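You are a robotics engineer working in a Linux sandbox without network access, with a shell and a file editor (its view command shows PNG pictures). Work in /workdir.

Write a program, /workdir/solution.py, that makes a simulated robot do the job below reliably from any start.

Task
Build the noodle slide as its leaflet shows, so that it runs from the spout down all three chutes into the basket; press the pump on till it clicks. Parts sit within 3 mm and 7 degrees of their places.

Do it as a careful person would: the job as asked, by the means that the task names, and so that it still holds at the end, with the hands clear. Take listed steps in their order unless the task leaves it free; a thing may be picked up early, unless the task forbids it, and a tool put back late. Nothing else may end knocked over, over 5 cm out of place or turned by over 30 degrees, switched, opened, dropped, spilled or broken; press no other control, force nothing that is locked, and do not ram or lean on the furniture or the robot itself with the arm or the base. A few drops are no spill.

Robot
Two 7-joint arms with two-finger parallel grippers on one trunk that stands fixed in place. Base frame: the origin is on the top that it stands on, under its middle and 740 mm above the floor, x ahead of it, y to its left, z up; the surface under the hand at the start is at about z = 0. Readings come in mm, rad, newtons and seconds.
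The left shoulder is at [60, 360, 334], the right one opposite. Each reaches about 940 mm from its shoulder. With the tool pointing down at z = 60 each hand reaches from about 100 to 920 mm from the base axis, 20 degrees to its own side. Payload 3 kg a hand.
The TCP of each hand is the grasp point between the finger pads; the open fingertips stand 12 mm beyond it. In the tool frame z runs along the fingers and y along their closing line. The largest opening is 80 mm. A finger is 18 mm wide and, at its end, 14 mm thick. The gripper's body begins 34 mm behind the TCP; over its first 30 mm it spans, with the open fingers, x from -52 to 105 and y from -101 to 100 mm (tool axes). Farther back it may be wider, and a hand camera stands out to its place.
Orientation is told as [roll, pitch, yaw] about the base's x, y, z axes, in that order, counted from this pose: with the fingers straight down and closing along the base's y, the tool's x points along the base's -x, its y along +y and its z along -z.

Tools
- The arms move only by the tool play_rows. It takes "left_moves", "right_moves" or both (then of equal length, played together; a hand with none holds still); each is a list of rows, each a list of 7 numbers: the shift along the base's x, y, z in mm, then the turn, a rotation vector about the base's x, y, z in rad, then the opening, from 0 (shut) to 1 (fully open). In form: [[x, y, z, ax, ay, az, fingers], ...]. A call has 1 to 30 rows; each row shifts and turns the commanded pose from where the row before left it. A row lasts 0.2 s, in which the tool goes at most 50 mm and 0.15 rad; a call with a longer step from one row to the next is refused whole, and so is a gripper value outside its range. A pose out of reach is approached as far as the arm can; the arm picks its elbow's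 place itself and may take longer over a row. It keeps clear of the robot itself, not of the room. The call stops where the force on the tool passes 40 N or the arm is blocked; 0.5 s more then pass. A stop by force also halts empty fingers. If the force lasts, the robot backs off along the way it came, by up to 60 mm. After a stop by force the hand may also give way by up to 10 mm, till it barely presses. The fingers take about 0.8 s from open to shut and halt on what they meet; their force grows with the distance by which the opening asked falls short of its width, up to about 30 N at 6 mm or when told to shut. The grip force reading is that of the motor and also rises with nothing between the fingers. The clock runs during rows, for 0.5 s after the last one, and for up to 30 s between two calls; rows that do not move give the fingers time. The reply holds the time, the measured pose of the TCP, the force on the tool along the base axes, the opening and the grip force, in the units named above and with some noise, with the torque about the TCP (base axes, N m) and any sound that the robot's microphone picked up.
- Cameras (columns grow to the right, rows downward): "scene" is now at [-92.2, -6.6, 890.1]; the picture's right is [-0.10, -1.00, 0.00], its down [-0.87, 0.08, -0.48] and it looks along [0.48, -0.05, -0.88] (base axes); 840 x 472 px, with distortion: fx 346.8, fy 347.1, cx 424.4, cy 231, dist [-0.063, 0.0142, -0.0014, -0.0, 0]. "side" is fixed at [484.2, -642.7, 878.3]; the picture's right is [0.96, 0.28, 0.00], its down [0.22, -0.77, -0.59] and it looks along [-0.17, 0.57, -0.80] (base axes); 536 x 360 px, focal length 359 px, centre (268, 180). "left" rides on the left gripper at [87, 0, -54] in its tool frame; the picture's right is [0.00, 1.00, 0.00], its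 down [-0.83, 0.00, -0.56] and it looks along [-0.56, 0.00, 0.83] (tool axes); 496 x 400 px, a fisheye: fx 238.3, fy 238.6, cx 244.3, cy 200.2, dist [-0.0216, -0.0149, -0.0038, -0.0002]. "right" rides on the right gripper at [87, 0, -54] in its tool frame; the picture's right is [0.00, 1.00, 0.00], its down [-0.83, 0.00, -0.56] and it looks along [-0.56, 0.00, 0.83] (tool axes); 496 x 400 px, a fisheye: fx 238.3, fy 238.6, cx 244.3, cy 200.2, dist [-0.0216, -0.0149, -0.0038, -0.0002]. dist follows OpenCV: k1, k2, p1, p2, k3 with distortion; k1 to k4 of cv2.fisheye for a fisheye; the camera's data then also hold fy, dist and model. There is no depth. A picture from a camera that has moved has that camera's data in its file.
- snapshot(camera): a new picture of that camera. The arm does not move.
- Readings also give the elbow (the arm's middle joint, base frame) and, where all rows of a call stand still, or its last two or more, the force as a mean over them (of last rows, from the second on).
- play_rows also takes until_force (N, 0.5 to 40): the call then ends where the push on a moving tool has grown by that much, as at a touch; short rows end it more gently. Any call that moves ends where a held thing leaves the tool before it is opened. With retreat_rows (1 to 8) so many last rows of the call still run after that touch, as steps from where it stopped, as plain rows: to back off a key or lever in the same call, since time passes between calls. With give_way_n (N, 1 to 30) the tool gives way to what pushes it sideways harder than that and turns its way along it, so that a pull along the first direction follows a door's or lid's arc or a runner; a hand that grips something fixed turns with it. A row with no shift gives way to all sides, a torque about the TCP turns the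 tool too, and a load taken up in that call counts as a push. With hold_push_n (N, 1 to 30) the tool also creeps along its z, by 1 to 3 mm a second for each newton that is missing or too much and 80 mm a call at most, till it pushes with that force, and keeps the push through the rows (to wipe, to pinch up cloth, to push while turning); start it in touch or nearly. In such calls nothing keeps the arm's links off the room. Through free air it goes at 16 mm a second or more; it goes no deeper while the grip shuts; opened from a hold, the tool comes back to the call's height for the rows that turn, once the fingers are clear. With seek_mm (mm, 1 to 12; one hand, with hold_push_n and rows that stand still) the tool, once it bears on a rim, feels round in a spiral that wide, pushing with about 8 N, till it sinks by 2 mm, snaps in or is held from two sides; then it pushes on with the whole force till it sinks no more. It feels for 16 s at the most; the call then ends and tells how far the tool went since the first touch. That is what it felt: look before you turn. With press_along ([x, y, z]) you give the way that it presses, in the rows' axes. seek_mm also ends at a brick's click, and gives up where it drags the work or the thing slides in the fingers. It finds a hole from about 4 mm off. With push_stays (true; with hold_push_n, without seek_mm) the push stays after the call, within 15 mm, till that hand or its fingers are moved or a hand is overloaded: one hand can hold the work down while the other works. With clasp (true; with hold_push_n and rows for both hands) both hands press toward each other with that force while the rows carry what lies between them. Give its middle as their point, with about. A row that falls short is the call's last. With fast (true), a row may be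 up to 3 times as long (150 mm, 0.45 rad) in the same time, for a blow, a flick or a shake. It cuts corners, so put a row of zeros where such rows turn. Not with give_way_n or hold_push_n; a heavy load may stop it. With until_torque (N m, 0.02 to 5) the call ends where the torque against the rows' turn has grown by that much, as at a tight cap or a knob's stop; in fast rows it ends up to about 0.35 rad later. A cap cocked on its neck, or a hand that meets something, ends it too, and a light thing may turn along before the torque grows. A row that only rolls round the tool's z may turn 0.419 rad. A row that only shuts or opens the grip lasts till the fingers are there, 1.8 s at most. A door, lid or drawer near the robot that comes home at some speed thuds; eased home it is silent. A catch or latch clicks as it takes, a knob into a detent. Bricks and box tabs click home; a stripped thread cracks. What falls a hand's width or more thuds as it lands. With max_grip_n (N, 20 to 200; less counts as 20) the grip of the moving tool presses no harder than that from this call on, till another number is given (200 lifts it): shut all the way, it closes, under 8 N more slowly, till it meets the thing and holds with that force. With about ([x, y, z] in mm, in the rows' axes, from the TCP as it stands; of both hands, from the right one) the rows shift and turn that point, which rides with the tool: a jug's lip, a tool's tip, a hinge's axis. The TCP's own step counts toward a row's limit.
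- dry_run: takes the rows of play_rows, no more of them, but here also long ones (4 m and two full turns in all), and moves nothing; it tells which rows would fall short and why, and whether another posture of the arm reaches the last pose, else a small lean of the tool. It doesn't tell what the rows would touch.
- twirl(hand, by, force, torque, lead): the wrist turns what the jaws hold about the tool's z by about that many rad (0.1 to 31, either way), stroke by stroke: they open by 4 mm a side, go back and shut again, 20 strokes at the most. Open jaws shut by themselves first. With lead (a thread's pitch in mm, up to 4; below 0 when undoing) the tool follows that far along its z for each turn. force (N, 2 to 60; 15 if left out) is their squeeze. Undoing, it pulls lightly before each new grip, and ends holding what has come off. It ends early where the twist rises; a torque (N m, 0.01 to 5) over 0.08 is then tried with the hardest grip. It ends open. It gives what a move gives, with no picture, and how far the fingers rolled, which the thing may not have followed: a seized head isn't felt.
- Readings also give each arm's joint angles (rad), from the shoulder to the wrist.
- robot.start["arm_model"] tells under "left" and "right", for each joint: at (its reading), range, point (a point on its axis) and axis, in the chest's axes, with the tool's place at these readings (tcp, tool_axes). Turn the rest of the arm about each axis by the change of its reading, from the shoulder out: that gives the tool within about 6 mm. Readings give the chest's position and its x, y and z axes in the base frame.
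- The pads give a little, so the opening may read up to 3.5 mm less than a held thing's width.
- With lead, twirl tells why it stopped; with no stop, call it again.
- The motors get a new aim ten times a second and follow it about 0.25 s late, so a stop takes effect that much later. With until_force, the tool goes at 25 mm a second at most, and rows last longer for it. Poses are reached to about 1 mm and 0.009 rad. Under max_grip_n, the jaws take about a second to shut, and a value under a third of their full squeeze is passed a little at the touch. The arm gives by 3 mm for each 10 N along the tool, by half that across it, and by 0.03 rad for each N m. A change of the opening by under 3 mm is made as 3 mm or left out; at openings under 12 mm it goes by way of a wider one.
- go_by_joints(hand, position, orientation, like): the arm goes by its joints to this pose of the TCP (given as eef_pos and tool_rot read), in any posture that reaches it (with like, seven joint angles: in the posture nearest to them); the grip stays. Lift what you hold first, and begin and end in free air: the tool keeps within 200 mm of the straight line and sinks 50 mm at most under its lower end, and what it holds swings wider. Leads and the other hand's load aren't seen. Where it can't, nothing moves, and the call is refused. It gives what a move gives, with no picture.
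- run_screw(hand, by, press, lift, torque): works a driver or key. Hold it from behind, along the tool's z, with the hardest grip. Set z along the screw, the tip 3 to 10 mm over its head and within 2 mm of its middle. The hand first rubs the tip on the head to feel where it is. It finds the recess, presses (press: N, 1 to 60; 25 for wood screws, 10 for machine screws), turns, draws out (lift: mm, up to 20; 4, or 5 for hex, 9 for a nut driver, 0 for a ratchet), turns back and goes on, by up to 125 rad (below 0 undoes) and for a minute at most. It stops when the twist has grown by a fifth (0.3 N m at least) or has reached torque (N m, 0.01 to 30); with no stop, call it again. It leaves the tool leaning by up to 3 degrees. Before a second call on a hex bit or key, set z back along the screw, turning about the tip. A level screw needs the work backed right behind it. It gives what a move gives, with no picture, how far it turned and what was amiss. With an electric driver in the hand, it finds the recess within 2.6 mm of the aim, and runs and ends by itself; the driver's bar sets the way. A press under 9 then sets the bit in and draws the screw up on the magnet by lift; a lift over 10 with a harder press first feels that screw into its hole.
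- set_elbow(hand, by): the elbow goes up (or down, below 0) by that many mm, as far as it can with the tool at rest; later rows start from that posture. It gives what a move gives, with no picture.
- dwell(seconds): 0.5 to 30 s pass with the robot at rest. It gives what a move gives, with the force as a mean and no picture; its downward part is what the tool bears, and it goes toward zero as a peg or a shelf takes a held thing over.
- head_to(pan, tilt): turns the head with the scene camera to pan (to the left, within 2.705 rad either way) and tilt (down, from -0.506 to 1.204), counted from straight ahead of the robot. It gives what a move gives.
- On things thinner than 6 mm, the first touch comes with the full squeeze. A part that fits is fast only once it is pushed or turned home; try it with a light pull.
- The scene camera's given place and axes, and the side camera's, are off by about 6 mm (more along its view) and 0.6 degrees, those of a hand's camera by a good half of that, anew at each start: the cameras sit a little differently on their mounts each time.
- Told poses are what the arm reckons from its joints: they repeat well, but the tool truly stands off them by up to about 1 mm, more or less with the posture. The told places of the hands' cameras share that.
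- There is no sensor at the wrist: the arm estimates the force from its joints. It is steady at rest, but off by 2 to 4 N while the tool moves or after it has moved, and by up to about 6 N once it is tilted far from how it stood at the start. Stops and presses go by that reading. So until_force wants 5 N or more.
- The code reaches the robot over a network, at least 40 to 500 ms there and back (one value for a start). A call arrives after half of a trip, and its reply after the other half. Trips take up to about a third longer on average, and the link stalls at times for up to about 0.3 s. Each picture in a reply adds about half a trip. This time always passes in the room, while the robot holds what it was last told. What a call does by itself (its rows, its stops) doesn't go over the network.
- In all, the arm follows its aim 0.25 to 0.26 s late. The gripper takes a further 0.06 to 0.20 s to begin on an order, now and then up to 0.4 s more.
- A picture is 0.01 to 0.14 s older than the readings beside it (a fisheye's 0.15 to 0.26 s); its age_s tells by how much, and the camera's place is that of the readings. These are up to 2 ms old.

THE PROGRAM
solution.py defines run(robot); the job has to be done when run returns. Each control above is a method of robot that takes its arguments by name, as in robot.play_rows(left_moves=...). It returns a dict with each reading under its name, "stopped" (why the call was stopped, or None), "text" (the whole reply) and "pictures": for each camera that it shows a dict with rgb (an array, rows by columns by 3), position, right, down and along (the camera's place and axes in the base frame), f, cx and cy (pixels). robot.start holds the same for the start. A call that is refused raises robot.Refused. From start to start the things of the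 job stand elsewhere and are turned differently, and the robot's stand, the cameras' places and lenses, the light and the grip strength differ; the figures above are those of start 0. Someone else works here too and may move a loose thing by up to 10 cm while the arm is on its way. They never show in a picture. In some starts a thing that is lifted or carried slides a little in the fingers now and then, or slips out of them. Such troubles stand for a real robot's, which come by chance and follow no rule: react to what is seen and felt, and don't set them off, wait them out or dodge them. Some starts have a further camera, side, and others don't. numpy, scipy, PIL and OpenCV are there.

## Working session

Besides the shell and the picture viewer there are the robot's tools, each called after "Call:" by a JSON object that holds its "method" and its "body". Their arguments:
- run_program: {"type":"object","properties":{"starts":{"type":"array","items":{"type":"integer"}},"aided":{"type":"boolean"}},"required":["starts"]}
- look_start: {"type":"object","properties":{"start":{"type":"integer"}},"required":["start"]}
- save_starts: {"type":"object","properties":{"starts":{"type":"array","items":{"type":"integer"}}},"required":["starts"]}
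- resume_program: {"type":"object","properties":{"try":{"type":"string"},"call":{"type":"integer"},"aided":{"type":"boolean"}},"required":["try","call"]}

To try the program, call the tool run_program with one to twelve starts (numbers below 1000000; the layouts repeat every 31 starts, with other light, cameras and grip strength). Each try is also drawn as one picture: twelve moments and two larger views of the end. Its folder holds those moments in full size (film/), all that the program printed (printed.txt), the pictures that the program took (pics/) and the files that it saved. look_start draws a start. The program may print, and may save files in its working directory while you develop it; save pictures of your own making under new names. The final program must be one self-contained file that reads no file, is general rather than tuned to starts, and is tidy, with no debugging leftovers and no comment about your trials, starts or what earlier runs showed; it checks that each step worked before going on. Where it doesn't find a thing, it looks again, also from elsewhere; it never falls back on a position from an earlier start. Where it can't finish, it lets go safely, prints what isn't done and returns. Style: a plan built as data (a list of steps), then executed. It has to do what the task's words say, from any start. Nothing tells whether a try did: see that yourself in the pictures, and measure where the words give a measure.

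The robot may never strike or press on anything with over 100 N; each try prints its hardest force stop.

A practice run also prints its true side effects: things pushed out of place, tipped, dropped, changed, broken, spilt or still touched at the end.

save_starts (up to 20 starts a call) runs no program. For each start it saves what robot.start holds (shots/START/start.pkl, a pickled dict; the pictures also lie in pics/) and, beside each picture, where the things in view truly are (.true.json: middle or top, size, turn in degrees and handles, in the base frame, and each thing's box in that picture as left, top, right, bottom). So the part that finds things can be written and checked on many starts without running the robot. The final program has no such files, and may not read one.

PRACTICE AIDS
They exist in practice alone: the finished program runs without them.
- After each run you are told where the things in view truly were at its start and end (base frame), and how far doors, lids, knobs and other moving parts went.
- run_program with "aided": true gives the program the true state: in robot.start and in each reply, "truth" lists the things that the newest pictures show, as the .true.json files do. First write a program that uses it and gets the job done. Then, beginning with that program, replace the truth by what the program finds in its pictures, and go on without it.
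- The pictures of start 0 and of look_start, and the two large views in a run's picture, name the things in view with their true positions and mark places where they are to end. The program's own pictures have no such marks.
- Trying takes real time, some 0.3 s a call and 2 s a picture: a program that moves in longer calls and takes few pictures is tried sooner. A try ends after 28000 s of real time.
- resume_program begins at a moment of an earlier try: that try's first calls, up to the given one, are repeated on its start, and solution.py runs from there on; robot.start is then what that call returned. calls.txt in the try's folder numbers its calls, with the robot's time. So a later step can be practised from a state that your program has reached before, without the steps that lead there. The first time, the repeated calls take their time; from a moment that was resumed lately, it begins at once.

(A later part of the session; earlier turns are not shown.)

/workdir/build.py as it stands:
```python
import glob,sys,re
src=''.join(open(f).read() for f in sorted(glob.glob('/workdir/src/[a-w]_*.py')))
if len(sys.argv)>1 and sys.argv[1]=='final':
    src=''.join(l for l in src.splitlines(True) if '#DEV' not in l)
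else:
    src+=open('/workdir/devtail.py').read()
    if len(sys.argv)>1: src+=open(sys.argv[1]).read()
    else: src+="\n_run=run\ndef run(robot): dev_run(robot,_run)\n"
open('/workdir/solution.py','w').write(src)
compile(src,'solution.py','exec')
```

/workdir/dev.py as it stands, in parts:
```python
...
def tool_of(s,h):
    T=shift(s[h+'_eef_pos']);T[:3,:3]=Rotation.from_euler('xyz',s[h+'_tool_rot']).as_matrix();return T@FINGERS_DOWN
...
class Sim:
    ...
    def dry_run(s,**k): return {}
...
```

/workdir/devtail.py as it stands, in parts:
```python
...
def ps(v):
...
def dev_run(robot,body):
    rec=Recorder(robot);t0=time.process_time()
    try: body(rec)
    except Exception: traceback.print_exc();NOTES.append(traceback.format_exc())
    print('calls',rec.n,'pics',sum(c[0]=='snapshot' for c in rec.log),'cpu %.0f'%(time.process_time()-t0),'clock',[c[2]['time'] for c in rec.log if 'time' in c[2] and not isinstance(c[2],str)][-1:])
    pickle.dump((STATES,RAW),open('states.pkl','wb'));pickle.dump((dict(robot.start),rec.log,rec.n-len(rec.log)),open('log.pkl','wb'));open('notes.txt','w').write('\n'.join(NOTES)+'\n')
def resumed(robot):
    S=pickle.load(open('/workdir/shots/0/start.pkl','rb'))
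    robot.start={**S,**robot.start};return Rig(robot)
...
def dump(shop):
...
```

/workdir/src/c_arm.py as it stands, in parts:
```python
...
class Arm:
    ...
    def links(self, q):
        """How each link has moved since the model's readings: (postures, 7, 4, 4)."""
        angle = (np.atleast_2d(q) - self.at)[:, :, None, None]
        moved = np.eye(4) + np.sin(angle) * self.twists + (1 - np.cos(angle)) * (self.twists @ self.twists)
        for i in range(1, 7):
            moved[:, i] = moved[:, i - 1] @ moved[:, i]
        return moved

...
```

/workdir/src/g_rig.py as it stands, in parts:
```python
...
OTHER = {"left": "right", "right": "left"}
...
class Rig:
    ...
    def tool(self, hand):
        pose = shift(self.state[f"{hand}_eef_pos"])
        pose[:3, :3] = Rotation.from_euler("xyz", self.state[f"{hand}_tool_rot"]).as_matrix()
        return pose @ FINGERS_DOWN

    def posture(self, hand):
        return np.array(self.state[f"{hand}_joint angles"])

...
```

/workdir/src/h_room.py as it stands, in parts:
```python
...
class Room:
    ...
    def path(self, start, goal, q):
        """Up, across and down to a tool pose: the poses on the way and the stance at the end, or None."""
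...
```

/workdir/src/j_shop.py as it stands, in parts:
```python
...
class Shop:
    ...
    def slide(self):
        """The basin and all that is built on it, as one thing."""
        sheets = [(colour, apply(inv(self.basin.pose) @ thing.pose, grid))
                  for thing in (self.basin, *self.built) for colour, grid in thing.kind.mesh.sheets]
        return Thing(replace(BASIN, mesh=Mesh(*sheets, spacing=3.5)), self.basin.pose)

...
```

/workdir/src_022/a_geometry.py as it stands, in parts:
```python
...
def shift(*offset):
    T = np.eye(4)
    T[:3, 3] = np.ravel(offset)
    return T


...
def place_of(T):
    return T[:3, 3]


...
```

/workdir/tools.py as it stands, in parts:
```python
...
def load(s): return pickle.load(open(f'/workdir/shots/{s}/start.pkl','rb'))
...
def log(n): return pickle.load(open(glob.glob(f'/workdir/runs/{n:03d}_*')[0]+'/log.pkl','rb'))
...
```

Call:
{"method": "resume_program", "body": {"try": "022_start100", "call": 113}}

```text
start 100: the program ran to its end; ended at 437 s after 85 calls; force stops 0; side effects: none; picture: runs/025_start100/film.png
truly, at the start (base frame, mm): noodle slide basin middle [369.0, -5.0, 25.0], turned -92.0 degrees; bamboo joint middle [218.0, -197.0, 36.0], turned -18.0 degrees; bamboo chute middle [186.0, 188.0, 24.0], turned -90.0 degrees; bamboo joint middle [365.0, -403.0, 36.0], turned 114.0 degrees; bamboo joint middle [243.0, -419.0, 36.0], turned -143.0 degrees; bamboo chute middle [319.0, 345.0, 32.0], turned 87.0 degrees; bamboo joint middle [376.0, -161.0, 30.0], turned 162.0 degrees; bamboo joint middle [351.0, -230.0, 36.0], turned 168.0 degrees; bamboo joint middle [266.0, -292.0, 36.0], turned 86.0 degrees; bamboo chute middle [404.0, 205.0, 32.0], turned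 180.0 degrees; noodle basket middle [455.0, -235.0, 33.0], turned -90.0 degrees; spring onion dish middle [545.0, -336.0, 19.0], turned 153.0 degrees; riser pipe middle [465.0, -405.0, 85.0], turned -90.0 degrees; water spout middle [475.0, 401.0, 26.0], turned 136.0 degrees; water pump middle [217.0, -346.0, 28.0], turned 65.0 degrees; noodle slide leaflet middle [653.0, -41.0, 133.0], turned -90.0 degrees
truly, at the end (base frame, mm): noodle slide basin middle [369.0, -5.0, 25.0], turned -92.0 degrees; bamboo joint middle [218.0, -197.0, 36.0], turned -18.0 degrees; bamboo chute middle [186.0, 188.0, 24.0], turned -90.0 degrees; bamboo joint middle [365.0, -403.0, 36.0], turned 114.0 degrees; bamboo joint middle [243.0, -419.0, 36.0], turned -143.0 degrees; bamboo chute middle [319.0, 345.0, 32.0], turned 87.0 degrees; bamboo joint middle [376.0, -161.0, 30.0], turned 162.0 degrees; bamboo joint middle [351.0, -230.0, 36.0], turned 168.0 degrees; bamboo joint middle [284.0, -223.0, 36.0], turned 73.0 degrees; bamboo chute middle [404.0, 205.0, 32.0], turned 180.0 degrees; noodle basket middle [310.0, 72.0, 29.0], turned -106.0 degrees; spring onion dish middle [378.0, 25.0, 53.0], turned 88.0 degrees; riser pipe middle [465.0, -405.0, 85.0], turned -90.0 degrees; water spout middle [475.0, 401.0, 26.0], turned 136.0 degrees; water pump middle [219.0, -343.0, 28.0], turned 60.0 degrees; bamboo joint board middle [355.0, -315.0, 11.0], turned -90.0 degrees
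resume 022_start100 113
fit pump (black post): the left hand ended 69 mm and 0 degrees short (None)
fit pump (black post): the pump is not where it was
fit pump (black post): the left hand can't get up
fit pump (black post): the left hand can't get up
fit pump (black post): the left hand can't get up
fit pump (black post): the left hand can't get up
fit pump (black post): the left hand can't get up
fit pump (black post): the left hand can't get up
fit pump (black post): the left hand can't get up
fit pump (black post): the left hand can't get up
fit pump (black post): the left hand can't get up
fit pump (black post): the left hand can't get up
fit pump (black post): the left hand can't get up
fit pump (black post): the left hand can't get up
fit pump (black post): the left hand can't get up
fit pump (black post): the left hand can't get up
fit pump (black post): the left hand can't get up
fit pump (black post): the left hand can't get up
fit pump (black post): the left hand can't get up
left 1
clear the hands: the left hand can't get up
clear the hands: the left hand can't get up
clear the hands: the left hand can't get up
calls 198 pics 5 cpu 45 clock [436.8]
```

```bash
cd /workdir && cut -c1-170 runs/025_start100/notes.txt | head -32; cat lg.py | head -20
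```

```text
113 STEP fit pump (black post) 0
113 effort pump 3
113 pick left (243.4 -361.3 28.7 y147.8 t90.4) (234.0 -356.2 30.6 y150.9 t10.3) 97.50
118 TROUBLE the left hand ended 69 mm and 0 degrees short (None)
135    basin seen <-0.1 -0.7 -0.6|-0.0 0.1 -0.0> 0.36
135 STEP fit pump (black post) 0
135 effort pump c2
135 pick left (243.4 -361.3 28.7 y147.8 t90.4) (234.1 -339.5 36.7 y-144.0 t0.0) 90.42
138    loose seen <2.4 -2.7 0.7|0.8 -0.6 0.9> 0.26 3.82
138 TROUBLE the pump is not where it was
139    blind climb left (233.6 -339.5 107.5 y-143.7 t0.5) [0.5 1.3 1.3 1.4 -1.3 1.3 -0.7]
141 TROUBLE the left hand can't get up
142    blind climb left (233.3 -339.5 108.3 y-143.7 t0.5) [0.5 1.3 1.3 1.4 -1.3 1.3 -0.7]
144 TROUBLE the left hand can't get up
145    blind climb left (233.4 -339.5 108.3 y-143.7 t0.5) [0.5 1.3 1.3 1.4 -1.3 1.3 -0.7]
147 TROUBLE the left hand can't get up
148    blind climb left (233.4 -339.5 108.3 y-143.7 t0.5) [0.5 1.3 1.3 1.4 -1.3 1.3 -0.7]
150 TROUBLE the left hand can't get up
151    blind climb left (233.3 -339.5 108.3 y-143.7 t0.5) [0.5 1.3 1.3 1.4 -1.3 1.3 -0.7]
153 TROUBLE the left hand can't get up
154    blind climb left (233.3 -339.5 108.3 y-143.7 t0.5) [0.5 1.3 1.3 1.4 -1.3 1.3 -0.7]
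156 TROUBLE the left hand can't get up
157    blind climb left (233.3 -339.5 108.3 y-143.7 t0.5) [0.5 1.3 1.3 1.4 -1.3 1.3 -0.7]
159 TROUBLE the left hand can't get up
160    blind climb left (233.3 -339.5 108.3 y-143.7 t0.5) [0.5 1.3 1.3 1.4 -1.3 1.3 -0.7]
162 TROUBLE the left hand can't get up
163    blind climb left (233.3 -339.5 108.3 y-143.7 t0.5) [0.5 1.3 1.3 1.4 -1.3 1.3 -0.7]
165 TROUBLE the left hand can't get up
166    blind climb left (233.3 -339.5 108.3 y-143.7 t0.5) [0.5 1.3 1.3 1.4 -1.3 1.3 -0.7]
168 TROUBLE the left hand can't get up
169    blind climb left (233.3 -339.5 108.3 y-143.7 t0.5) [0.5 1.3 1.3 1.4 -1.3 1.3 -0.7]
171 TROUBLE the left hand can't get up
from dev import *
S,L,n0=pickle.load(open(glob.glob(f'/workdir/runs/{sys.argv[1]}*/log.pkl')[0],'rb'))
for i in eval(sys.argv[2]):
    n,k,r=L[i-n0-1]
    if isinstance(r,str) or n=='snapshot': print(i,n,r if isinstance(r,str) else '',{a:np.round(b,2) if a!='hand' and a!='camera' else b for a,b in k.items()});continue
    h=k.get('hand') or ('left' if 'left_moves' in k else 'right')
    extra={a:b for a,b in r.items() if not a.startswith(('left_','right_','text','pict','chest','head','stopped in','stops so','time')) and b}
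    print(i,n,h,len(k.get(h+'_moves',[])),k.get('until_force',''),ps(tool_of(r,h)),np.array(r[h+'_joint angles']),'w',r[h+'_grip_width'],'F',r[h+'_wrist_force'],str(extra)[:260])
```

```bash
cd /workdir && python lg.py 025_start100 "[136,137,139,140,141,142,143,144]" | cut -c1-330; python - <<'EOF'
import pickle
S,L,n0=pickle.load(open('/workdir/runs/025_start100/log.pkl','rb'))
print(L[139-n0-1][2]['text'][:1500])
EOF
```

```text
136 play_rows left 2  (308.8 -234.2 216.8 y-120.1 t8.0) [ 1.07  0.37  0.09  1.9   0.11  0.79 -1.02] w 61.9 F [-0.1, -1.0, 0.3] {"left joints allow a turn about the tool's z of": [3.316, -3.316]}
137 play_rows left 8  (233.5 -339.4 106.1 y-143.7 t0.5) [ 0.55  1.33  1.26  1.38 -1.26  1.33 -0.66] w 61.9 F [-0.4, -0.8, 0.2] {"left joints allow a turn about the tool's z of": [1.396, -0.175]}
139 play_rows left 11  (233.6 -339.5 107.5 y-143.7 t0.5) [ 0.55  1.33  1.26  1.38 -1.26  1.33 -0.66] w 61.9 F [-0.3, -1.6, -0.7] {'left hand out of reach, approached as far as the arm can': 'row 1 (row 1: the arm would meet the other arm; short by 28.0 mm and 0.0 rad)', "left joints allow a turn about the tool's z of": [1.396, -
140 play_rows left 30 15 (233.4 -339.5 108.3 y-143.7 t0.5) [ 0.55  1.33  1.26  1.38 -1.26  1.33 -0.66] w 61.9 F [0.3, -0.2, -0.4] {'left hand out of reach, approached as far as the arm can': 'row 1 (row 1: the arm would meet the other arm; short by 4.0 mm and 0.0 rad)', "left joints allow a turn about the tool's z of": [1.396, 0
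141 play_rows left 30 15 (233.3 -339.5 108.3 y-143.7 t0.5) [ 0.55  1.33  1.26  1.38 -1.26  1.33 -0.66] w 61.9 F [0.2, -0.2, -0.3] {'left hand out of reach, approached as far as the arm can': 'row 1 (row 1: the arm would meet the other arm; short by 5.0 mm and 0.0 rad)', "left joints allow a turn about the tool's z of": [1.396, 0
142 play_rows left 11  (233.3 -339.5 108.3 y-143.7 t0.5) [ 0.55  1.33  1.26  1.38 -1.26  1.33 -0.66] w 61.9 F [0.2, -0.1, -0.4] {'left hand out of reach, approached as far as the arm can': 'row 1 (row 1: the arm would meet the other arm; short by 29.0 mm and 0.0 rad)', "left joints allow a turn about the tool's z of": [1.396, 0.
143 play_rows left 30 15 (233.4 -339.5 108.3 y-143.7 t0.5) [ 0.55  1.33  1.26  1.38 -1.26  1.33 -0.66] w 61.9 F [0.2, -0.3, -0.3] {'left hand out of reach, approached as far as the arm can': 'row 1 (row 1: the arm would meet the other arm; short by 5.0 mm and 0.0 rad)', "left joints allow a turn about the tool's z of": [1.396, 0
144 play_rows left 30 15 (233.3 -339.5 108.3 y-143.7 t0.5) [ 0.55  1.33  1.26  1.38 -1.26  1.33 -0.66] w 61.9 F [0.3, -0.4, -0.4] {'left hand out of reach, approached as far as the arm can': 'row 1 (row 1: the arm would meet the other arm; short by 5.0 mm and 0.0 rad)', "left joints allow a turn about the tool's z of": [1.396, 0
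time: 377.2
left_eef_pos: [233.6, -339.5, 107.5]
left_tool_rot: [-0.007, -0.004, -2.508]
left_wrist_force: [-0.3, -1.6, -0.7]
left_wrist_torque: [0.21, -0.09, 0.03]
left_grip_width: 61.9
left_gripper_force: 0.1
left_joint angles: [0.546, 1.333, 1.264, 1.375, -1.262, 1.326, -0.661]
left_elbow: [287.0, 130.1, 384.0]
left hand out of reach, approached as far as the arm can: row 1 (row 1: the arm would meet the other arm; short by 28.0 mm and 0.0 rad)
right_eef_pos: [380.6, -450.2, 450.2]
right_tool_rot: [0.004, 0.005, 0.002]
right_wrist_force: [1.5, 0.0, 2.0]
right_wrist_torque: [-0.03, 0.03, -0.13]
right_grip_width: 18.7
right_gripper_force: 0.0
right_joint angles: [-0.274, -0.717, 0.0, 2.421, 0.002, 1.445, -0.278]
right_elbow: [-79.9, -321.0, 626.1]
left joints allow a turn about the tool's z of: [1.396, -0.175]
chest position: [-0.1, -0.0, 334.0]
chest axes: [[1.0, 0.0, 0.0], [0.0, 1.0, 0.0], [0.0, 0.0, 1.0]]
head pan, tilt: [0.248, 1.1]
```

```bash
cd /workdir && cat > e_dry.py <<'EOF'
def run(robot):
    def body(rec):
        rig=resumed(rec)
        def dry(tag):
            out=[]
            for name,row in (('up',[0,0,10,0,0,0,.8]),('down',[0,0,-10,0,0,0,.8]),('-y',[0,-10,0,0,0,0,.8]),('+y',[0,10,0,0,0,0,.8]),('-x',[-10,0,0,0,0,0,.8]),('+x',[10,0,0,0,0,0,.8])):
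                r=rec.dry_run(left_moves=[row]*8);t=r['text']
                out.append(name+': '+t[:130].replace('\n',' '))
            print(tag,ps(rig.tool('right')),rig.posture('right').round(2));print('\n'.join('    '+o for o in out))
        dry('rest')
        rig.slide('right',shift(0,0,150)@rig.tool('right'));dry('higher')
        rig.slide('right',shift(150,-120,0)@rig.tool('right'));dry('farther')
    dev_run(robot,body)
EOF
python build.py e_dry.py
```

```text
(no output)
```

Call:
{"method": "resume_program", "body": {"try": "025_start100", "call": 138}}

```text
start 100: the program ran to its end; ended at 386 s after 20 calls; force stops 0; side effects: none; picture: runs/026_start100/film.png
truly, at the start (base frame, mm): noodle slide basin middle [369.0, -5.0, 25.0], turned -92.0 degrees; bamboo joint middle [218.0, -197.0, 36.0], turned -18.0 degrees; bamboo chute middle [186.0, 188.0, 24.0], turned -90.0 degrees; bamboo joint middle [365.0, -403.0, 36.0], turned 114.0 degrees; bamboo joint middle [243.0, -419.0, 36.0], turned -143.0 degrees; bamboo chute middle [319.0, 345.0, 32.0], turned 87.0 degrees; bamboo joint middle [376.0, -161.0, 30.0], turned 162.0 degrees; bamboo joint middle [351.0, -230.0, 36.0], turned 168.0 degrees; bamboo joint middle [266.0, -292.0, 36.0], turned 86.0 degrees; bamboo chute middle [404.0, 205.0, 32.0], turned 180.0 degrees; noodle basket middle [455.0, -235.0, 33.0], turned -90.0 degrees; spring onion dish middle [545.0, -336.0, 19.0], turned 153.0 degrees; riser pipe middle [465.0, -405.0, 85.0], turned -90.0 degrees; water spout middle [475.0, 401.0, 26.0], turned 136.0 degrees; water pump middle [217.0, -346.0, 28.0], turned 65.0 degrees; noodle slide leaflet middle [653.0, -41.0, 133.0], turned -90.0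 degrees
truly, at the end (base frame, mm): noodle slide basin middle [369.0, -5.0, 25.0], turned -92.0 degrees; bamboo joint middle [218.0, -197.0, 36.0], turned -18.0 degrees; bamboo chute middle [186.0, 188.0, 24.0], turned -90.0 degrees; bamboo joint middle [365.0, -403.0, 36.0], turned 114.0 degrees; bamboo joint middle [243.0, -419.0, 36.0], turned -143.0 degrees; bamboo chute middle [319.0, 345.0, 32.0], turned 87.0 degrees; bamboo joint middle [376.0, -161.0, 30.0], turned 162.0 degrees; bamboo joint middle [351.0, -230.0, 36.0], turned 168.0 degrees; bamboo joint middle [284.0, -223.0, 36.0], turned 73.0 degrees; bamboo chute middle [404.0, 205.0, 32.0], turned 180.0 degrees; noodle basket middle [310.0, 72.0, 29.0], turned -106.0 degrees; spring onion dish middle [378.0, 25.0, 53.0], turned 88.0 degrees; riser pipe middle [465.0, -405.0, 85.0], turned -90.0 degrees; water spout middle [475.0, 401.0, 26.0], turned 136.0 degrees; water pump middle [219.0, -343.0, 28.0], turned 60.0 degrees; bamboo joint board middle [355.0, -315.0, 11.0], turned -90.0 degrees
rest (380.4 -450.0 450.1 y0.1 t0.3) [-0.27 -0.72  0.    2.42  0.    1.44 -0.28]
    up: left hand would fall short: row 1, 2, 3, 4, 5, 6, 7, 8 (row 1: the arm would meet the other arm; short by 9.0 mm and 0.0 rad; anot
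    down: every row is in reach
    -y: left hand would fall short: row 1, 2, 3, 4, 5, 6, 7, 8 (row 1: the arm would meet the other arm; short by 10.0 mm and 0.0 rad; no 
    +y: every row is in reach
    -x: left hand would fall short: row 1, 2, 3, 4, 5, 6, 7, 8 (row 1: the arm would meet the other arm; short by 10.0 mm and 0.0 rad; no 
    +x: every row is in reach
higher (380.1 -449.8 599.7 y0.1 t0.2) [-0.23 -0.6  -0.02  1.95 -0.02  1.8  -0.26]
    up: left hand would fall short: row 1, 2, 3, 4, 5, 6, 7, 8 (row 1: the arm would meet the other arm; short by 4.0 mm and 0.0 rad; anot
    down: every row is in reach
    -y: left hand would fall short: row 1, 2, 3, 4, 5, 6, 7, 8 (row 1: the arm would meet the other arm; short by 8.0 mm and 0.0 rad; no c
    +y: every row is in reach
    -x: left hand would fall short: row 1, 2, 3, 4, 5, 6, 7, 8 (row 1: the arm would meet the other arm; short by 8.0 mm and 0.0 rad; no c
    +x: every row is in reach
farther (530.2 -570.0 599.5 y0.1 t0.3) [-0.19 -0.06 -0.22  1.44 -0.01  1.76 -0.41]
    up: left hand would fall short: row 1, 2, 3, 4, 5, 6, 7, 8 (row 1: the arm would meet the other arm; short by 4.0 mm and 0.0 rad; no c
    down: every row is in reach
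    -y: left hand would fall short: row 1, 2, 3, 4, 5, 6, 7, 8 (row 1: the arm would meet the other arm; short by 8.0 mm and 0.0 rad; no c
    +y: every row is in reach
    -x: left hand would fall short: row 1, 2, 3, 4, 5, 6, 7, 8 (row 1: the arm would meet the other arm; short by 8.0 mm and 0.0 rad; no c
    +x: every row is in reach
calls 20 pics 0 cpu 0 clock [384.1]
```

```bash
cd /workdir && export OMP_NUM_THREADS=1 OPENBLAS_NUM_THREADS=1; cat > x10.py <<'EOF'
from dev import *
if not os.path.exists('tmp/met.pkl'):
  E=[]
  for f in sorted(glob.glob('runs/0[12]*/log.pkl')):
    try: S,L,*_=pickle.load(open(f,'rb'))
    except Exception: continue
    for i,(n,k,r) in enumerate(L):
        if isinstance(r,str) or n!='play_rows' or len([a for a in k if 'moves' in a])!=1: continue
        h='left' if 'left_moves' in k else 'right';o=OTHER[h]
        met='meet the other arm' in str({a:b for a,b in r.items() if 'reach' in a})
        if f[5:16]=='016_start11' and met or f[5:8]=='025' and i>30: continue
        T=tool_of(r,h)
        for who in (h,o):
            why=str({a:b for a,b in r.items() if 'reach' in a})
            if who==h and ('meet' in why or 'itself' in why) and not met: print(f[5:17],i,why[60:200]);continue
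            if np.linalg.norm(place_of(T)[:2]-ARMS[who].shoulder[:2])<330:
                E.append((f[5:17],i,T,ARMS[who].shoulder,ARMS[who].links(np.array(r[who+'_joint angles']))[0,0,:3,:3]@ARMS[who].axes[1],met and who==o,who==h))
  pickle.dump(E,open('tmp/met.pkl','wb'))
E=pickle.load(open('tmp/met.pkl','rb'));print(len(E))
for own in (False,):
  F=[e for e in E if e[6]==own];T=np.array([e[2] for e in F]);S=np.array([e[3] for e in F]);A=np.array([e[4] for e in F]);M=np.array([e[5] for e in F]);print(M.sum(),len(F))
  res=[]
  for x,a1,a2,b,c in itertools.product((-20,0,20),(0,40,60,80,100),(0,40,60,80,100),range(60,260,20),(0,20,40,60)):
    P=np.einsum('nij,kj->nki',T[:,:3,:3],np.linspace([x,-a1,-b],[x,a2,-b],9))+T[:,None,:3,3]
    Q=S[:,None]+A[:,None]*np.linspace(-c,c,5)[None,:,None]
    D=np.linalg.norm(P[:,:,None]-Q[:,None],axis=3).min(axis=(1,2))
    res.append((D[M].max()-np.sort(D[~M])[2],x,a1,a2,b,c,D[M].round(),np.sort(D[~M])[:8].round()))
  for r in sorted(res,key=lambda r:r[0])[:6]: print(*r)
EOF
python x10.py | cut -c1-200 | tail -22
```

```text
018_start36/ 241  "row 1 (row 1: the arm would meet the robot's body; short by 11.0 mm and 0.017 rad)"}
018_start36/ 242  "row 1 (row 1: the arm would meet the robot's body; short by 4.0 mm and 0.0 rad)"}
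018_start36/ 321  "row 2 (row 2: the arm would meet the robot's body; short by 5.0 mm and 0.0 rad)"}
018_start36/ 337  "row 7 (row 7: the arm would meet the robot's body; short by 5.0 mm and 0.0 rad)"}
018_start36/ 355  "row 9 (row 9: the arm would meet the robot's body; short by 5.0 mm and 0.0 rad)"}
018_start36/ 377  "row 4 (row 4: the arm would meet the robot's body; short by 5.0 mm and 0.0 rad)"}
1304
14 617
24.96100999387872 0 0 0 140 0 [203. 213. 196. 194. 217. 198. 186. 196. 196. 195. 195. 195. 195. 195.] [186. 189. 192. 192. 192. 192. 192. 193.]
26.30790276525812 0 0 0 160 0 [198. 214. 195. 190. 215. 198. 188. 195. 188. 188. 187. 187. 188. 187.] [185. 188. 188. 189. 189. 189. 192. 192.]
28.38099600248796 0 0 0 120 0 [210. 214. 200. 200. 220. 200. 186. 200. 205. 205. 205. 205. 205. 205.] [185. 187. 192. 192. 193. 194. 194. 195.]
30.168915345224917 0 0 0 180 0 [195. 217. 195. 187. 215. 200. 192. 195. 182. 182. 182. 182. 182. 182.] [179. 182. 187. 187. 188. 193. 194. 194.]
32.71094952625367 0 0 0 100 0 [219. 216. 205. 208. 226. 204. 189. 205. 216. 216. 216. 216. 216. 216.] [186. 187. 193. 193. 196. 196. 198. 198.]
33.49342681264844 0 0 0 160 20 [189. 206. 191. 184. 213. 196. 187. 191. 182. 181. 181. 181. 181. 181.] [178. 178. 179. 180. 180. 181. 181. 182.]
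```

```bash
cd /workdir && wc -l src/* && cat src/h_room.py
```

```text
    99 src/a_geometry.py
   117 src/b_shapes.py
   134 src/b_tkinds.py
   195 src/c_arm.py
    35 src/d_colours.py
   100 src/d_views.py
   163 src/e_fit.py
   197 src/f_find.py
   109 src/g_rig.py
   145 src/h_room.py
   310 src/i_plan.py
   453 src/j_shop.py
   335 src/k_work.py
    83 src/l_job.py
  2475 total


# ---------------------------------------------------------------------------
# Free space, and paths through it
# ---------------------------------------------------------------------------

FLOOR = 9.0             # just above the boards that the parts lie on
HIGH = 400.0            # a hand at this height is well above everything
TIGHT, ROOMY = 1.5, 16.0
WRIGGLES = [np.array([0, 0, rise, 0, 0, 0]) + sign * step     # small steps up, with a shift or a tilt
            for rise, sign, step in itertools.product((8, 25), (1, -1), np.diag([25, 25, 0, 0.1, 0.1, 0])[:5])]
HEAD_STAND = np.concatenate([thinned(cylinder(55, z, z + 1).reshape(-1, 3), 5) for z in range(0, 900, 15)])


@dataclass(eq=False)
class Stance:
    """An arm's hand, its pose, joint angles and opening, and the points of what it holds (in the tool frame)."""
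    hand: str
    tool: np.ndarray
    q: np.ndarray
    opening: float = MAX_OPENING
    load: np.ndarray = field(default_factory=lambda: np.zeros((0, 3)))


class Room:
    """What one arm has to keep clear of: the things, the table, the other arm, and all beyond the workplace."""

    def __init__(self, rig, hand, things, other, bounds, floor):
        self.hand, self.arm, self.bounds, self.floor = hand, rig.arms[hand], bounds, floor
        self.middle = np.array([420, bounds[:, 1].mean() + 100 * SIDE[hand]])
        far_arm = rig.arms[other.hand]
        self.far_balls, self.far_berth = far_arm.balls(other.q)[0], far_arm.berth
        far_hand = apply(other.tool, np.concatenate([hand_skin(round(other.opening)), other.load]))
        cloud = Cloud(np.concatenate([HEAD_STAND, far_hand, *(thing.skin for thing in things)]))
        self.tree, self.hand_gap = cloud.tree, cloud.gap
        self.near = self.arm.ball_link <= 1

    def link_gap(self, q, tools, opening, shy=0.0):
        """The least gap of the links to anything, and of the hand to the links, over many postures.

        The hand's gap to the other arm's shoulder, which the robot guards more widely, counts as less by shy."""
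        balls, radii = self.arm.balls(q), self.arm.ball_radius
        moving = self.arm.ball_link > 1
        centres, sizes = balls[:, moving], radii[moving]
        gaps = [(self.tree.query(centres, distance_upper_bound=100)[0] - sizes).min(),
                (centres[..., 2] - sizes).min() - self.floor,
                (centres[..., :2] - sizes[:, None] - self.bounds[0]).min(),
                (self.bounds[1] - centres[..., :2] - sizes[:, None]).min(),
                (np.linalg.norm(centres[:, :, None] - self.far_balls, axis=3) - sizes[:, None] - self.far_berth).min()]
        berth = np.concatenate([self.arm.berth[self.near], self.far_berth + shy * self.near])
        for tool, own in zip(tools, balls):
            others = apply(inv(tool), np.concatenate([own[self.near], self.far_balls]))
            gaps.append((box_distances(others, hand_boxes(opening)) - berth).min())
        return min(gaps)

    def is_clear(self, stance, tools, margin):
        """Whether the hand and its load keep a margin at all these poses."""
        corners = box_corners(hand_boxes(stance.opening))
        for tool in tools:
            extent, load = apply(tool, corners), apply(tool, stance.load)
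            if (min(extent[:, 2].min(), load[:, 2].min(initial=np.inf)) < self.floor + margin
                    or (extent[:, :2] < self.bounds[0]).any() or (extent[:, :2] > self.bounds[1]).any()
                    or self.hand_gap(tool, stance.opening) < margin
                    or self.tree.query(load, distance_upper_bound=margin)[0].min(initial=np.inf) < margin):
                return False
        return True

    def postures(self, tool, opening, like=None, margin=10):
        """Good joint angles for a tool pose, best first, as (cost, angles)."""
        (options,), (reached,) = self.arm.postures(tool)
        found = []
        for q in options[reached]:
            if self.arm.slack(q) > 0.06 and (gap := self.link_gap(q, [tool], opening, 1.5 * margin)) > margin:
                change = 0 if like is None else 0.3 * np.abs(q - like).sum()
                found.append((self.arm.strain(q) + max(0.0, 10 - gap) + change, q))
        return sorted(found, key=lambda entry: entry[0])

    def ascent(self, stance, height):
        """Up to a height, if need be slanting inwards or off the shoulder: the poses and the angles at the top, or None."""
        rise, here = max(0.0, height - stance.tool[2, 3]), place_of(stance.tool)[:2]
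        inwards, outwards = self.middle - here, unit(here - self.arm.shoulder[:2])
        slants = itertools.product((0.3 * inwards, 70 * outwards, 0.6 * inwards, 140 * outwards), (0.4 * rise, 0))
        for aside, straight in ((np.zeros(2), rise), *slants):
            corner, top = raised(stance.tool, straight), shift(*aside, rise) @ stance.tool
            first, second = evenly([stance.tool, corner]), evenly([corner, top]) if aside.any() else []
            postures = self.arm.follow(stance.q, first + second)
            if (postures is not None and self.link_gap(postures, first + second, stance.opening) > 0
                    and self.is_clear(stance, first, TIGHT) and self.is_clear(stance, second[1:], ROOMY / 2)):
                return first + second, postures[-1]
        return None

    def escape(self, stance):
        """Like ascent, up above everything, but by a winding way where the arm is too cramped for a plain one."""
        plain, ways = self.ascent(stance, HIGH), [([stance.tool], stance.q)]
        for _ in range(0 if plain else 60):
            poses, q = ways.pop()
            if poses[-1][2, 3] > HIGH:
                return poses, q
            for pose in (nudged(poses[-1], step) for step in WRIGGLES):
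                after = self.arm.follow(q, [pose])
                if (after is not None and self.link_gap(after, [pose], stance.opening) > 0
                        and self.is_clear(stance, [pose], min(ROOMY / 2, TIGHT * len(poses)))):
                    ways.append(([*poses, pose], after[0]))
            if not ways:
                break
            ways.sort(key=lambda way: way[0][-1][2, 3] - 12 * self.arm.strain(way[1]) - 3 * len(way[0]))
        return plain

    def path(self, start, goal, q):
        """Up, across and down to a tool pose: the poses on the way and the stance at the end, or None."""
        end = Stance(start.hand, goal, q, start.opening, start.load)
        for lift in (0, 30, 70, 120, 180, 250):
            height = min(start.tool[2, 3], goal[2, 3]) + lift
            rising = self.ascent(start, height)
            sinking = rising and self.ascent(end, height)
            if not sinking:
                continue
            up, over = rising[0][-1], sinking[0][-1]
            arc = self.arm.tools(np.linspace(rising[1], sinking[1], 8))
            arc = [nudged(pose, step_between(arc[0], up) * (1 - t) + step_between(arc[-1], over) * t)
                   for pose, t in zip(arc, np.linspace(0, 1, 8))]
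            across = evenly(arc)
            near = [min(gap_between(pose, tool)[0] for tool in (start.tool, goal)) < 15 for pose in across]
            if all(self.is_clear(start, [pose], TIGHT if close else ROOMY) for pose, close in zip(across, near)):
                poses = rising[0] + across + sinking[0][-2::-1] + [goal]
                postures = self.arm.follow(start.q, poses)
                if postures is not None and self.link_gap(postures[::2], poses[::2], start.opening) > 0:
                    return poses, Stance(start.hand, goal, postures[-1], start.opening, start.load)
        return None


def raised(pose, height):
    return shift(0, 0, height) @ pose


def backed(tool, distance):
    return tool @ shift(0, 0, -distance)


def evenly(poses, mm=35.0, rad=0.12):
    """Poses a row apart along the line through the given ones."""
    steps = [step_between(a, b) for a, b in zip(poses, poses[1:])]
    rows = np.cumsum([0] + [max(np.linalg.norm(s[:3]) / mm, np.linalg.norm(s[3:]) / rad, 1e-6) for s in steps])
    places = np.interp(np.linspace(0, rows[-1], int(rows[-1]) + 2)[1:-1], rows, np.arange(len(poses)))
    return [nudged(poses[int(t)], steps[int(t)] * (t % 1)) for t in places] + [poses[-1]]
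```

```bash
cd /workdir && cat src/c_arm.py src/g_rig.py
```

```text
# ---------------------------------------------------------------------------
# The robot's own shape and kinematics
# ---------------------------------------------------------------------------

MAX_OPENING = 80.0
CAMERA_ON_TOOL = frame(Y, [-0.5623, 0.0, 0.8269], [86.6, 0.0, -53.4])

# Boxes in the tool frame, as (lowest corner, highest corner).
PALM_BOXES = np.array([
    [[-20, -101, -60], [20, 101, -34]],
    [[-30, -102, -110], [30, 102, -52]],
    [[-52, -19, -83], [-28, 19, -44]],
    [[-46, -46, -250], [46, 46, -105]],
    [[-32, -92, -162], [32, 100, -105]],
    [[28, -7, -98], [84, 7, -66]],
    [[75, -15, -82], [112, 15, -46]],
], float)
CAMERA_BOXES = [5, 6]
FINGER_BOXES = np.array([
    [[-9, 0, -7], [9, 14.5, 12]],
    [[-10, 3, -17], [10, 21, -7]],
    [[-10.5, 4, -35], [10.5, 26.5, -17]],
], float)
HAND_EXTENT = np.array([[[-52, -102, -250], [112, 102, 12]]], float)
PAD_MIDDLE = 2.0
MOST_SWING = 2.0        # rad; beyond it the shoulder is wound up, and few ways lead on
FAR = 25.0              # gaps count up to here


@functools.lru_cache
def hand_boxes(opening):
    one = FINGER_BOXES + Y * opening / 2
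    other = one.copy()
    other[:, :, 1] = -one[:, ::-1, 1]
    return np.concatenate([PALM_BOXES, one, other])


def box_corners(boxes):
    return np.concatenate([list(itertools.product(*box.T)) for box in boxes])


@functools.cache
def hand_skin(opening):
    """Points on the hand's faces."""
    points = []
    for low, high in hand_boxes(opening):
        grid = np.array(list(itertools.product(*(np.linspace(a, b, int((b - a) / 8) + 2) for a, b in zip(low, high)))))
        points.append(grid[((grid == low) | (grid == high)).any(axis=1)])
    return np.concatenate(points)


def box_distances(points, boxes):
    """How far each point is from the nearest box."""
    points = np.ascontiguousarray(points.T)
    outside = np.maximum(np.maximum(boxes[:, 0, :, None] - points, points - boxes[:, 1, :, None]), 0)
    return np.sqrt((outside * outside).sum(axis=1).min(axis=0))


class Cloud:
    """Points, kept in small clusters so that those near a hand are quickly found."""

    def __init__(self, points):
        self.tree = cKDTree(points)
        self.clusters = points[np.pad(self.tree.indices, (0, -len(points) % 24), "edge")].reshape(-1, 24, 3)
        self.centres = self.clusters.mean(axis=1)
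        self.radii = np.linalg.norm(self.clusters - self.centres[:, None], axis=2).max(axis=1)

    def gap(self, tool, opening):
        """The gap to a hand, up to FAR."""
        axes, place, boxes = tool[:3, :3], place_of(tool), hand_boxes(opening)
        near = box_distances((self.centres - place) @ axes, HAND_EXTENT) - self.radii < FAR
        distances, radii = box_distances((self.centres[near] - place) @ axes, boxes), self.radii[near]
        points = self.clusters[near][distances - radii < (distances + radii).min(initial=FAR)].reshape(-1, 3)
        return box_distances((points - place) @ axes, boxes).min(initial=FAR)


class Arm:
    """Kinematics of one arm, for many postures at once, and balls that enclose its links."""

    def __init__(self, start, side):
        model = start["arm_model"][side]
        chest = shift(start["chest position"])
        chest[:3, :3] = np.transpose(start["chest axes"])
        self.at = np.array(model["at"])
        self.low, self.high = np.transpose(model["range"])
        self.points = apply(chest, model["point"])
        self.axes = unit(np.array(model["axis"]) @ chest[:3, :3].T)
        self.tool = chest @ frame(model["tool_axes"][0], model["tool_axes"][2], model["tcp"])
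        self.shoulder = self.points[1]
        self.sense = np.sign(self.axes[0, 2])
        self.twists = np.zeros((7, 4, 4))
        self.twists[:, :3, :3] = np.cross(np.eye(3), self.axes[:, None])
        self.twists[:, :3, 3] = np.cross(self.points, self.axes)
        self._enclose_links()

    def _enclose_links(self):
        _, shoulder, bend, elbow, wrist, _, flange = self.points
        _, pitch2, _, pitch4, roll5, pitch6, _ = self.axes
        upper = unit(bend - shoulder)
        fore = roll5 * np.sign(roll5 @ (wrist - elbow))
        along = self.tool[:3, 2]
        balls = [(0, shoulder - Z * d, 62) for d in (280, 235, 190, 145, 100)]
        pedestal = len(balls)
        balls += [(0, shoulder - pitch2 * d, 60) for d in (20, 75)]
        balls += [(1, shoulder + pitch2 * d, 60) for d in (20, 75)]
        balls += [(1, shoulder + upper * d, 60) for d in (110, 170)]
        balls += [(2, bend - upper * d, 57) for d in (90, 40)]
        balls += [(2, elbow + pitch4 * d, 55) for d in (15, 60)]
        balls += [(3, elbow - pitch4 * d, 55) for d in (15, 60)]
        balls += [(3, wrist - fore * d, 58) for d in (330, 280)]
        balls += [(4, wrist - fore * a + pitch6 * b, r) for a, b, r in
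                  ((220, 0, 60), (175, 45, 50), (120, 80, 36), (70, 88, 36), (0, 45, 58), (0, 78, 54))]
        balls += [(5, wrist, 52), (5, flange - along * 100, 52), (5, flange - along * 140, 52)]
        balls += [(6, flange - along * 40, 48)]
        self.ball_link = np.array([b[0] for b in balls])
        self.ball_centre = np.array([[*b[1], 1.0] for b in balls])
        self.ball_radius = np.array([b[2] for b in balls], float)
        self.berth = self.ball_radius + np.where(np.arange(len(balls)) < pedestal, 41, 10)  # the robot keeps this off

    def links(self, q):
        """How each link has moved since the model's readings: (postures, 7, 4, 4)."""
        angle = (np.atleast_2d(q) - self.at)[:, :, None, None]
        moved = np.eye(4) + np.sin(angle) * self.twists + (1 - np.cos(angle)) * (self.twists @ self.twists)
        for i in range(1, 7):
            moved[:, i] = moved[:, i - 1] @ moved[:, i]
        return moved

    def tools(self, q):
        return self.links(q)[:, 6] @ self.tool

    def balls(self, q):
        return (self.links(q)[:, self.ball_link, :3] @ self.ball_centre[:, :, None])[..., 0]

    def solve(self, q, goals, rounds):
        """Least joint motion from q towards tool poses; also tells which were reached."""
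        q = np.array(np.atleast_2d(q), float)
        lever = 250.0
        for k in range(rounds + 1):
            moved = self.links(q)
            tool = moved[:, 6] @ self.tool
            twist = Rotation.from_matrix(goals[..., :3, :3] @ tool[:, :3, :3].transpose(0, 2, 1)).as_rotvec()
            error = np.hstack([(goals[..., :3, 3] - tool[:, :3, 3]) / lever, twist])
            size = np.linalg.norm(error, axis=1, keepdims=True)
            if k == rounds or size.max() < 1e-3:
                break
            axes = (moved[:, :, :3, :3] @ self.axes[:, :, None])[..., 0]
            points = (moved[:, :, :3, :3] @ self.points[:, :, None])[..., 0] + moved[:, :, :3, 3]
            J = np.concatenate([np.cross(axes, tool[:, None, :3, 3] - points) / lever, axes], axis=2)
            error *= np.minimum(1, 0.5 / (size + 1e-9))
            for _ in range(2):
                normal = J.transpose(0, 2, 1) @ J + 2e-3 * np.eye(6)
                step = (J @ np.linalg.solve(normal, error[:, :, None]))[..., 0]
                pinned = ((q >= self.high) & (step > 0)) | ((q <= self.low) & (step < 0))
                if not pinned.any():
                    break
                J = J * ~pinned[:, :, None]
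            q = np.clip(q + step, self.low, self.high)
        return q, size[:, 0] < 5e-3

    def follow(self, q, poses):
        """The postures in which the arm goes through the poses, or None where it can't or would wind itself up."""
        postures, most_swing = [], max(MOST_SWING, abs(q[2]) + 0.3)
        for pose in poses:
            (q,), (reached,) = self.solve(q, pose, 5)
            if not reached or self.slack(q) < 0.03 or abs(q[2]) > most_swing:
                return None
            postures.append(q)
        return np.array(postures)

    def postures(self, goals, swings=(0.0, -0.6, 0.6, -1.2, 1.2)):
        """Postures with the elbow swung to either side: (goals, swings, 7), and which reach."""
        goals = np.repeat(np.reshape(goals, (-1, 4, 4)), len(swings), axis=0)
        swing = np.resize(swings, len(goals))
        flange = goals[:, :3, 3] - 200 * goals[:, :3, 2] - self.shoulder
        bearing = np.arctan2(flange[:, 1], flange[:, 0])
        far = np.clip((np.hypot(flange[:, 0], flange[:, 1]) - 300) / 450, 0, 1)
        yaw = np.arctan2(-goals[:, 1, 0] - goals[:, 0, 1], goals[:, 1, 1] - goals[:, 0, 0])
        middle = (self.low[6] + self.high[6]) / 2
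        roll = middle + wrap(self.sense * (bearing - yaw) - middle, 2 * np.pi)
        seeds = np.column_stack([self.sense * bearing + 0.9 * swing, 0.2 + 0.6 * far + 0.3 * np.abs(swing),
                                 -swing, 2.6 - 1.3 * far, 0.7 * swing, np.full(len(goals), 1.0), roll])
        q, reached = self.solve(np.clip(seeds, self.low, self.high), goals, 30)
        reached &= (np.abs(q[:, [0, 2]]) < MOST_SWING).all(axis=1)
        return q.reshape(-1, len(swings), 7), reached.reshape(-1, len(swings))

    def slack(self, q):
        """How far the tightest joint is from its end, in rad."""
        return np.minimum(q - self.low, self.high - q).min(axis=-1)

    def strain(self, q):
        """How awkward a posture is: near a joint's end, with the elbow swung out, or stretched."""
        return (12 * max(0.0, 0.27 - self.slack(q)) + 0.7 * abs(q[2]) + 4 * max(0.0, abs(q[2]) - 0.9)
                + 0.3 * abs(q[4]) + 2 * max(0.0, 1.8 - q[3]))


# ---------------------------------------------------------------------------
# The robot's controls
# ---------------------------------------------------------------------------

SIDE = {"left": 1, "right": -1}
OTHER = {"left": "right", "right": "left"}


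class Trouble(Exception):
    """Something did not go as planned."""


class Unsure(Trouble):
    """The part is still held, but not as planned. Nothing else can have changed."""


class Rig:
    """The robot, in terms of poses and views."""

    def __init__(self, robot):
        self.robot, self.state = robot, dict(robot.start)
        self.arms = {hand: Arm(robot.start, hand) for hand in SIDE}
        self.mounts = {camera: np.eye(4) for camera in ("scene", *SIDE)}
        self.asked = dict.fromkeys(SIDE, MAX_OPENING)
        self.last_moved = "left"
        self.sounds = []

    def call(self, control, **arguments):
        try:
            reply = getattr(self.robot, control)(**arguments)
        except self.robot.Refused as refusal:
            raise Trouble(f"{control} was refused: {refusal}") from None
        if control != "snapshot":
            self.state.update(reply)
        if "heard" in reply:
            self.sounds.append(str(reply["heard"]))
        return reply

    def tool(self, hand):
        pose = shift(self.state[f"{hand}_eef_pos"])
        pose[:3, :3] = Rotation.from_euler("xyz", self.state[f"{hand}_tool_rot"]).as_matrix()
        return pose @ FINGERS_DOWN

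    def posture(self, hand):
        return np.array(self.state[f"{hand}_joint angles"])

    def width(self, hand):
        return self.state[f"{hand}_grip_width"]

    def force(self, hand):  #DEV
        return np.array(self.state[f"{hand}_wrist_force"])  #DEV
  #DEV
    def rows(self, hand, poses):
        fingers = min(1.0, self.asked[hand] / MAX_OPENING)
        return [[*step_between(a, b).tolist(), fingers] for a, b in zip([self.tool(hand), *poses], poses)]

    def play(self, hand, poses, **options):
        """Goes through the poses, one to a row. Returns the last reply."""
        rows, self.last_moved = self.rows(hand, poses), hand
        for first in range(0, len(rows), 30):
            reply = self.call("play_rows", **{f"{hand}_moves": rows[first:first + 30]}, **options)
            if reply["stopped"]:
                break
        if "left the tool" in str(reply["stopped"]):    # the fingers have yet to shut, and the part to come to rest
            self.call("dwell", seconds=3)
        return reply

    def slide(self, hand, goal, mm=30.0, **options):
        """Goes straight to a pose, by so many mm a row. Returns why it stopped short, or None."""
        return self.play(hand, poses_between(self.tool(hand), goal, mm, mm / 300) + [goal], **options)["stopped"]

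    def settle(self, hand, goal):
        """Goes to a pose close by, and corrects what it misses it by."""
        for _ in range(4):
            self.play(hand, [goal, goal])
            distance, angle = gap_between(self.tool(hand), goal)
            if distance < 0.6 and angle < 0.4:
                break

    def fingers(self, hand, opening):
        if opening != self.asked[hand]:
            self.asked[hand] = opening
            self.play(hand, [self.tool(hand)] * 2)

    def jump(self, hand, goal, posture):
        """Goes by the joints to a pose and posture. Tells whether the robot found a way."""
        angles = Rotation.from_matrix((goal @ FINGERS_DOWN)[:3, :3]).as_euler("xyz")
        try:
            return not self.call("go_by_joints", hand=hand, position=place_of(goal).tolist(), orientation=angles.tolist(),
                                 like=posture.tolist())["stopped"]
        except Trouble:
            return False

    def look(self, camera):
        picture = self.call("snapshot", camera=camera)["pictures"][camera]
        hands, balls = [], [[[0, 0, 10, 60]]]       # the foot of the head's stand, and then the arms
        for hand, arm in self.arms.items():
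            balls.append([[arm.shoulder[0] - back, arm.shoulder[1], 0, 88] for back in (0, 50, 100)])
            boxes = hand_boxes(self.width(hand))
            hands.append((self.tool(hand), np.delete(boxes, CAMERA_BOXES, axis=0) if hand == camera else boxes))
            seen = arm.ball_link < (4 if hand == camera else 7)
            balls.append(np.column_stack([arm.balls(self.posture(hand))[0], arm.ball_radius])[seen])
        told, pads = frame(picture["right"], picture["along"], picture["position"]), []
        if camera in SIDE:
            told = self.tool(camera) @ CAMERA_ON_TOOL
            pads = [Thing(PAD, self.tool(camera) @ turn(Z, a) @ shift(0, self.width(camera) / 2, 0)) for a in (0, 180)]
        return View(picture, told, self.mounts[camera], hands, np.concatenate(balls), pads)
```

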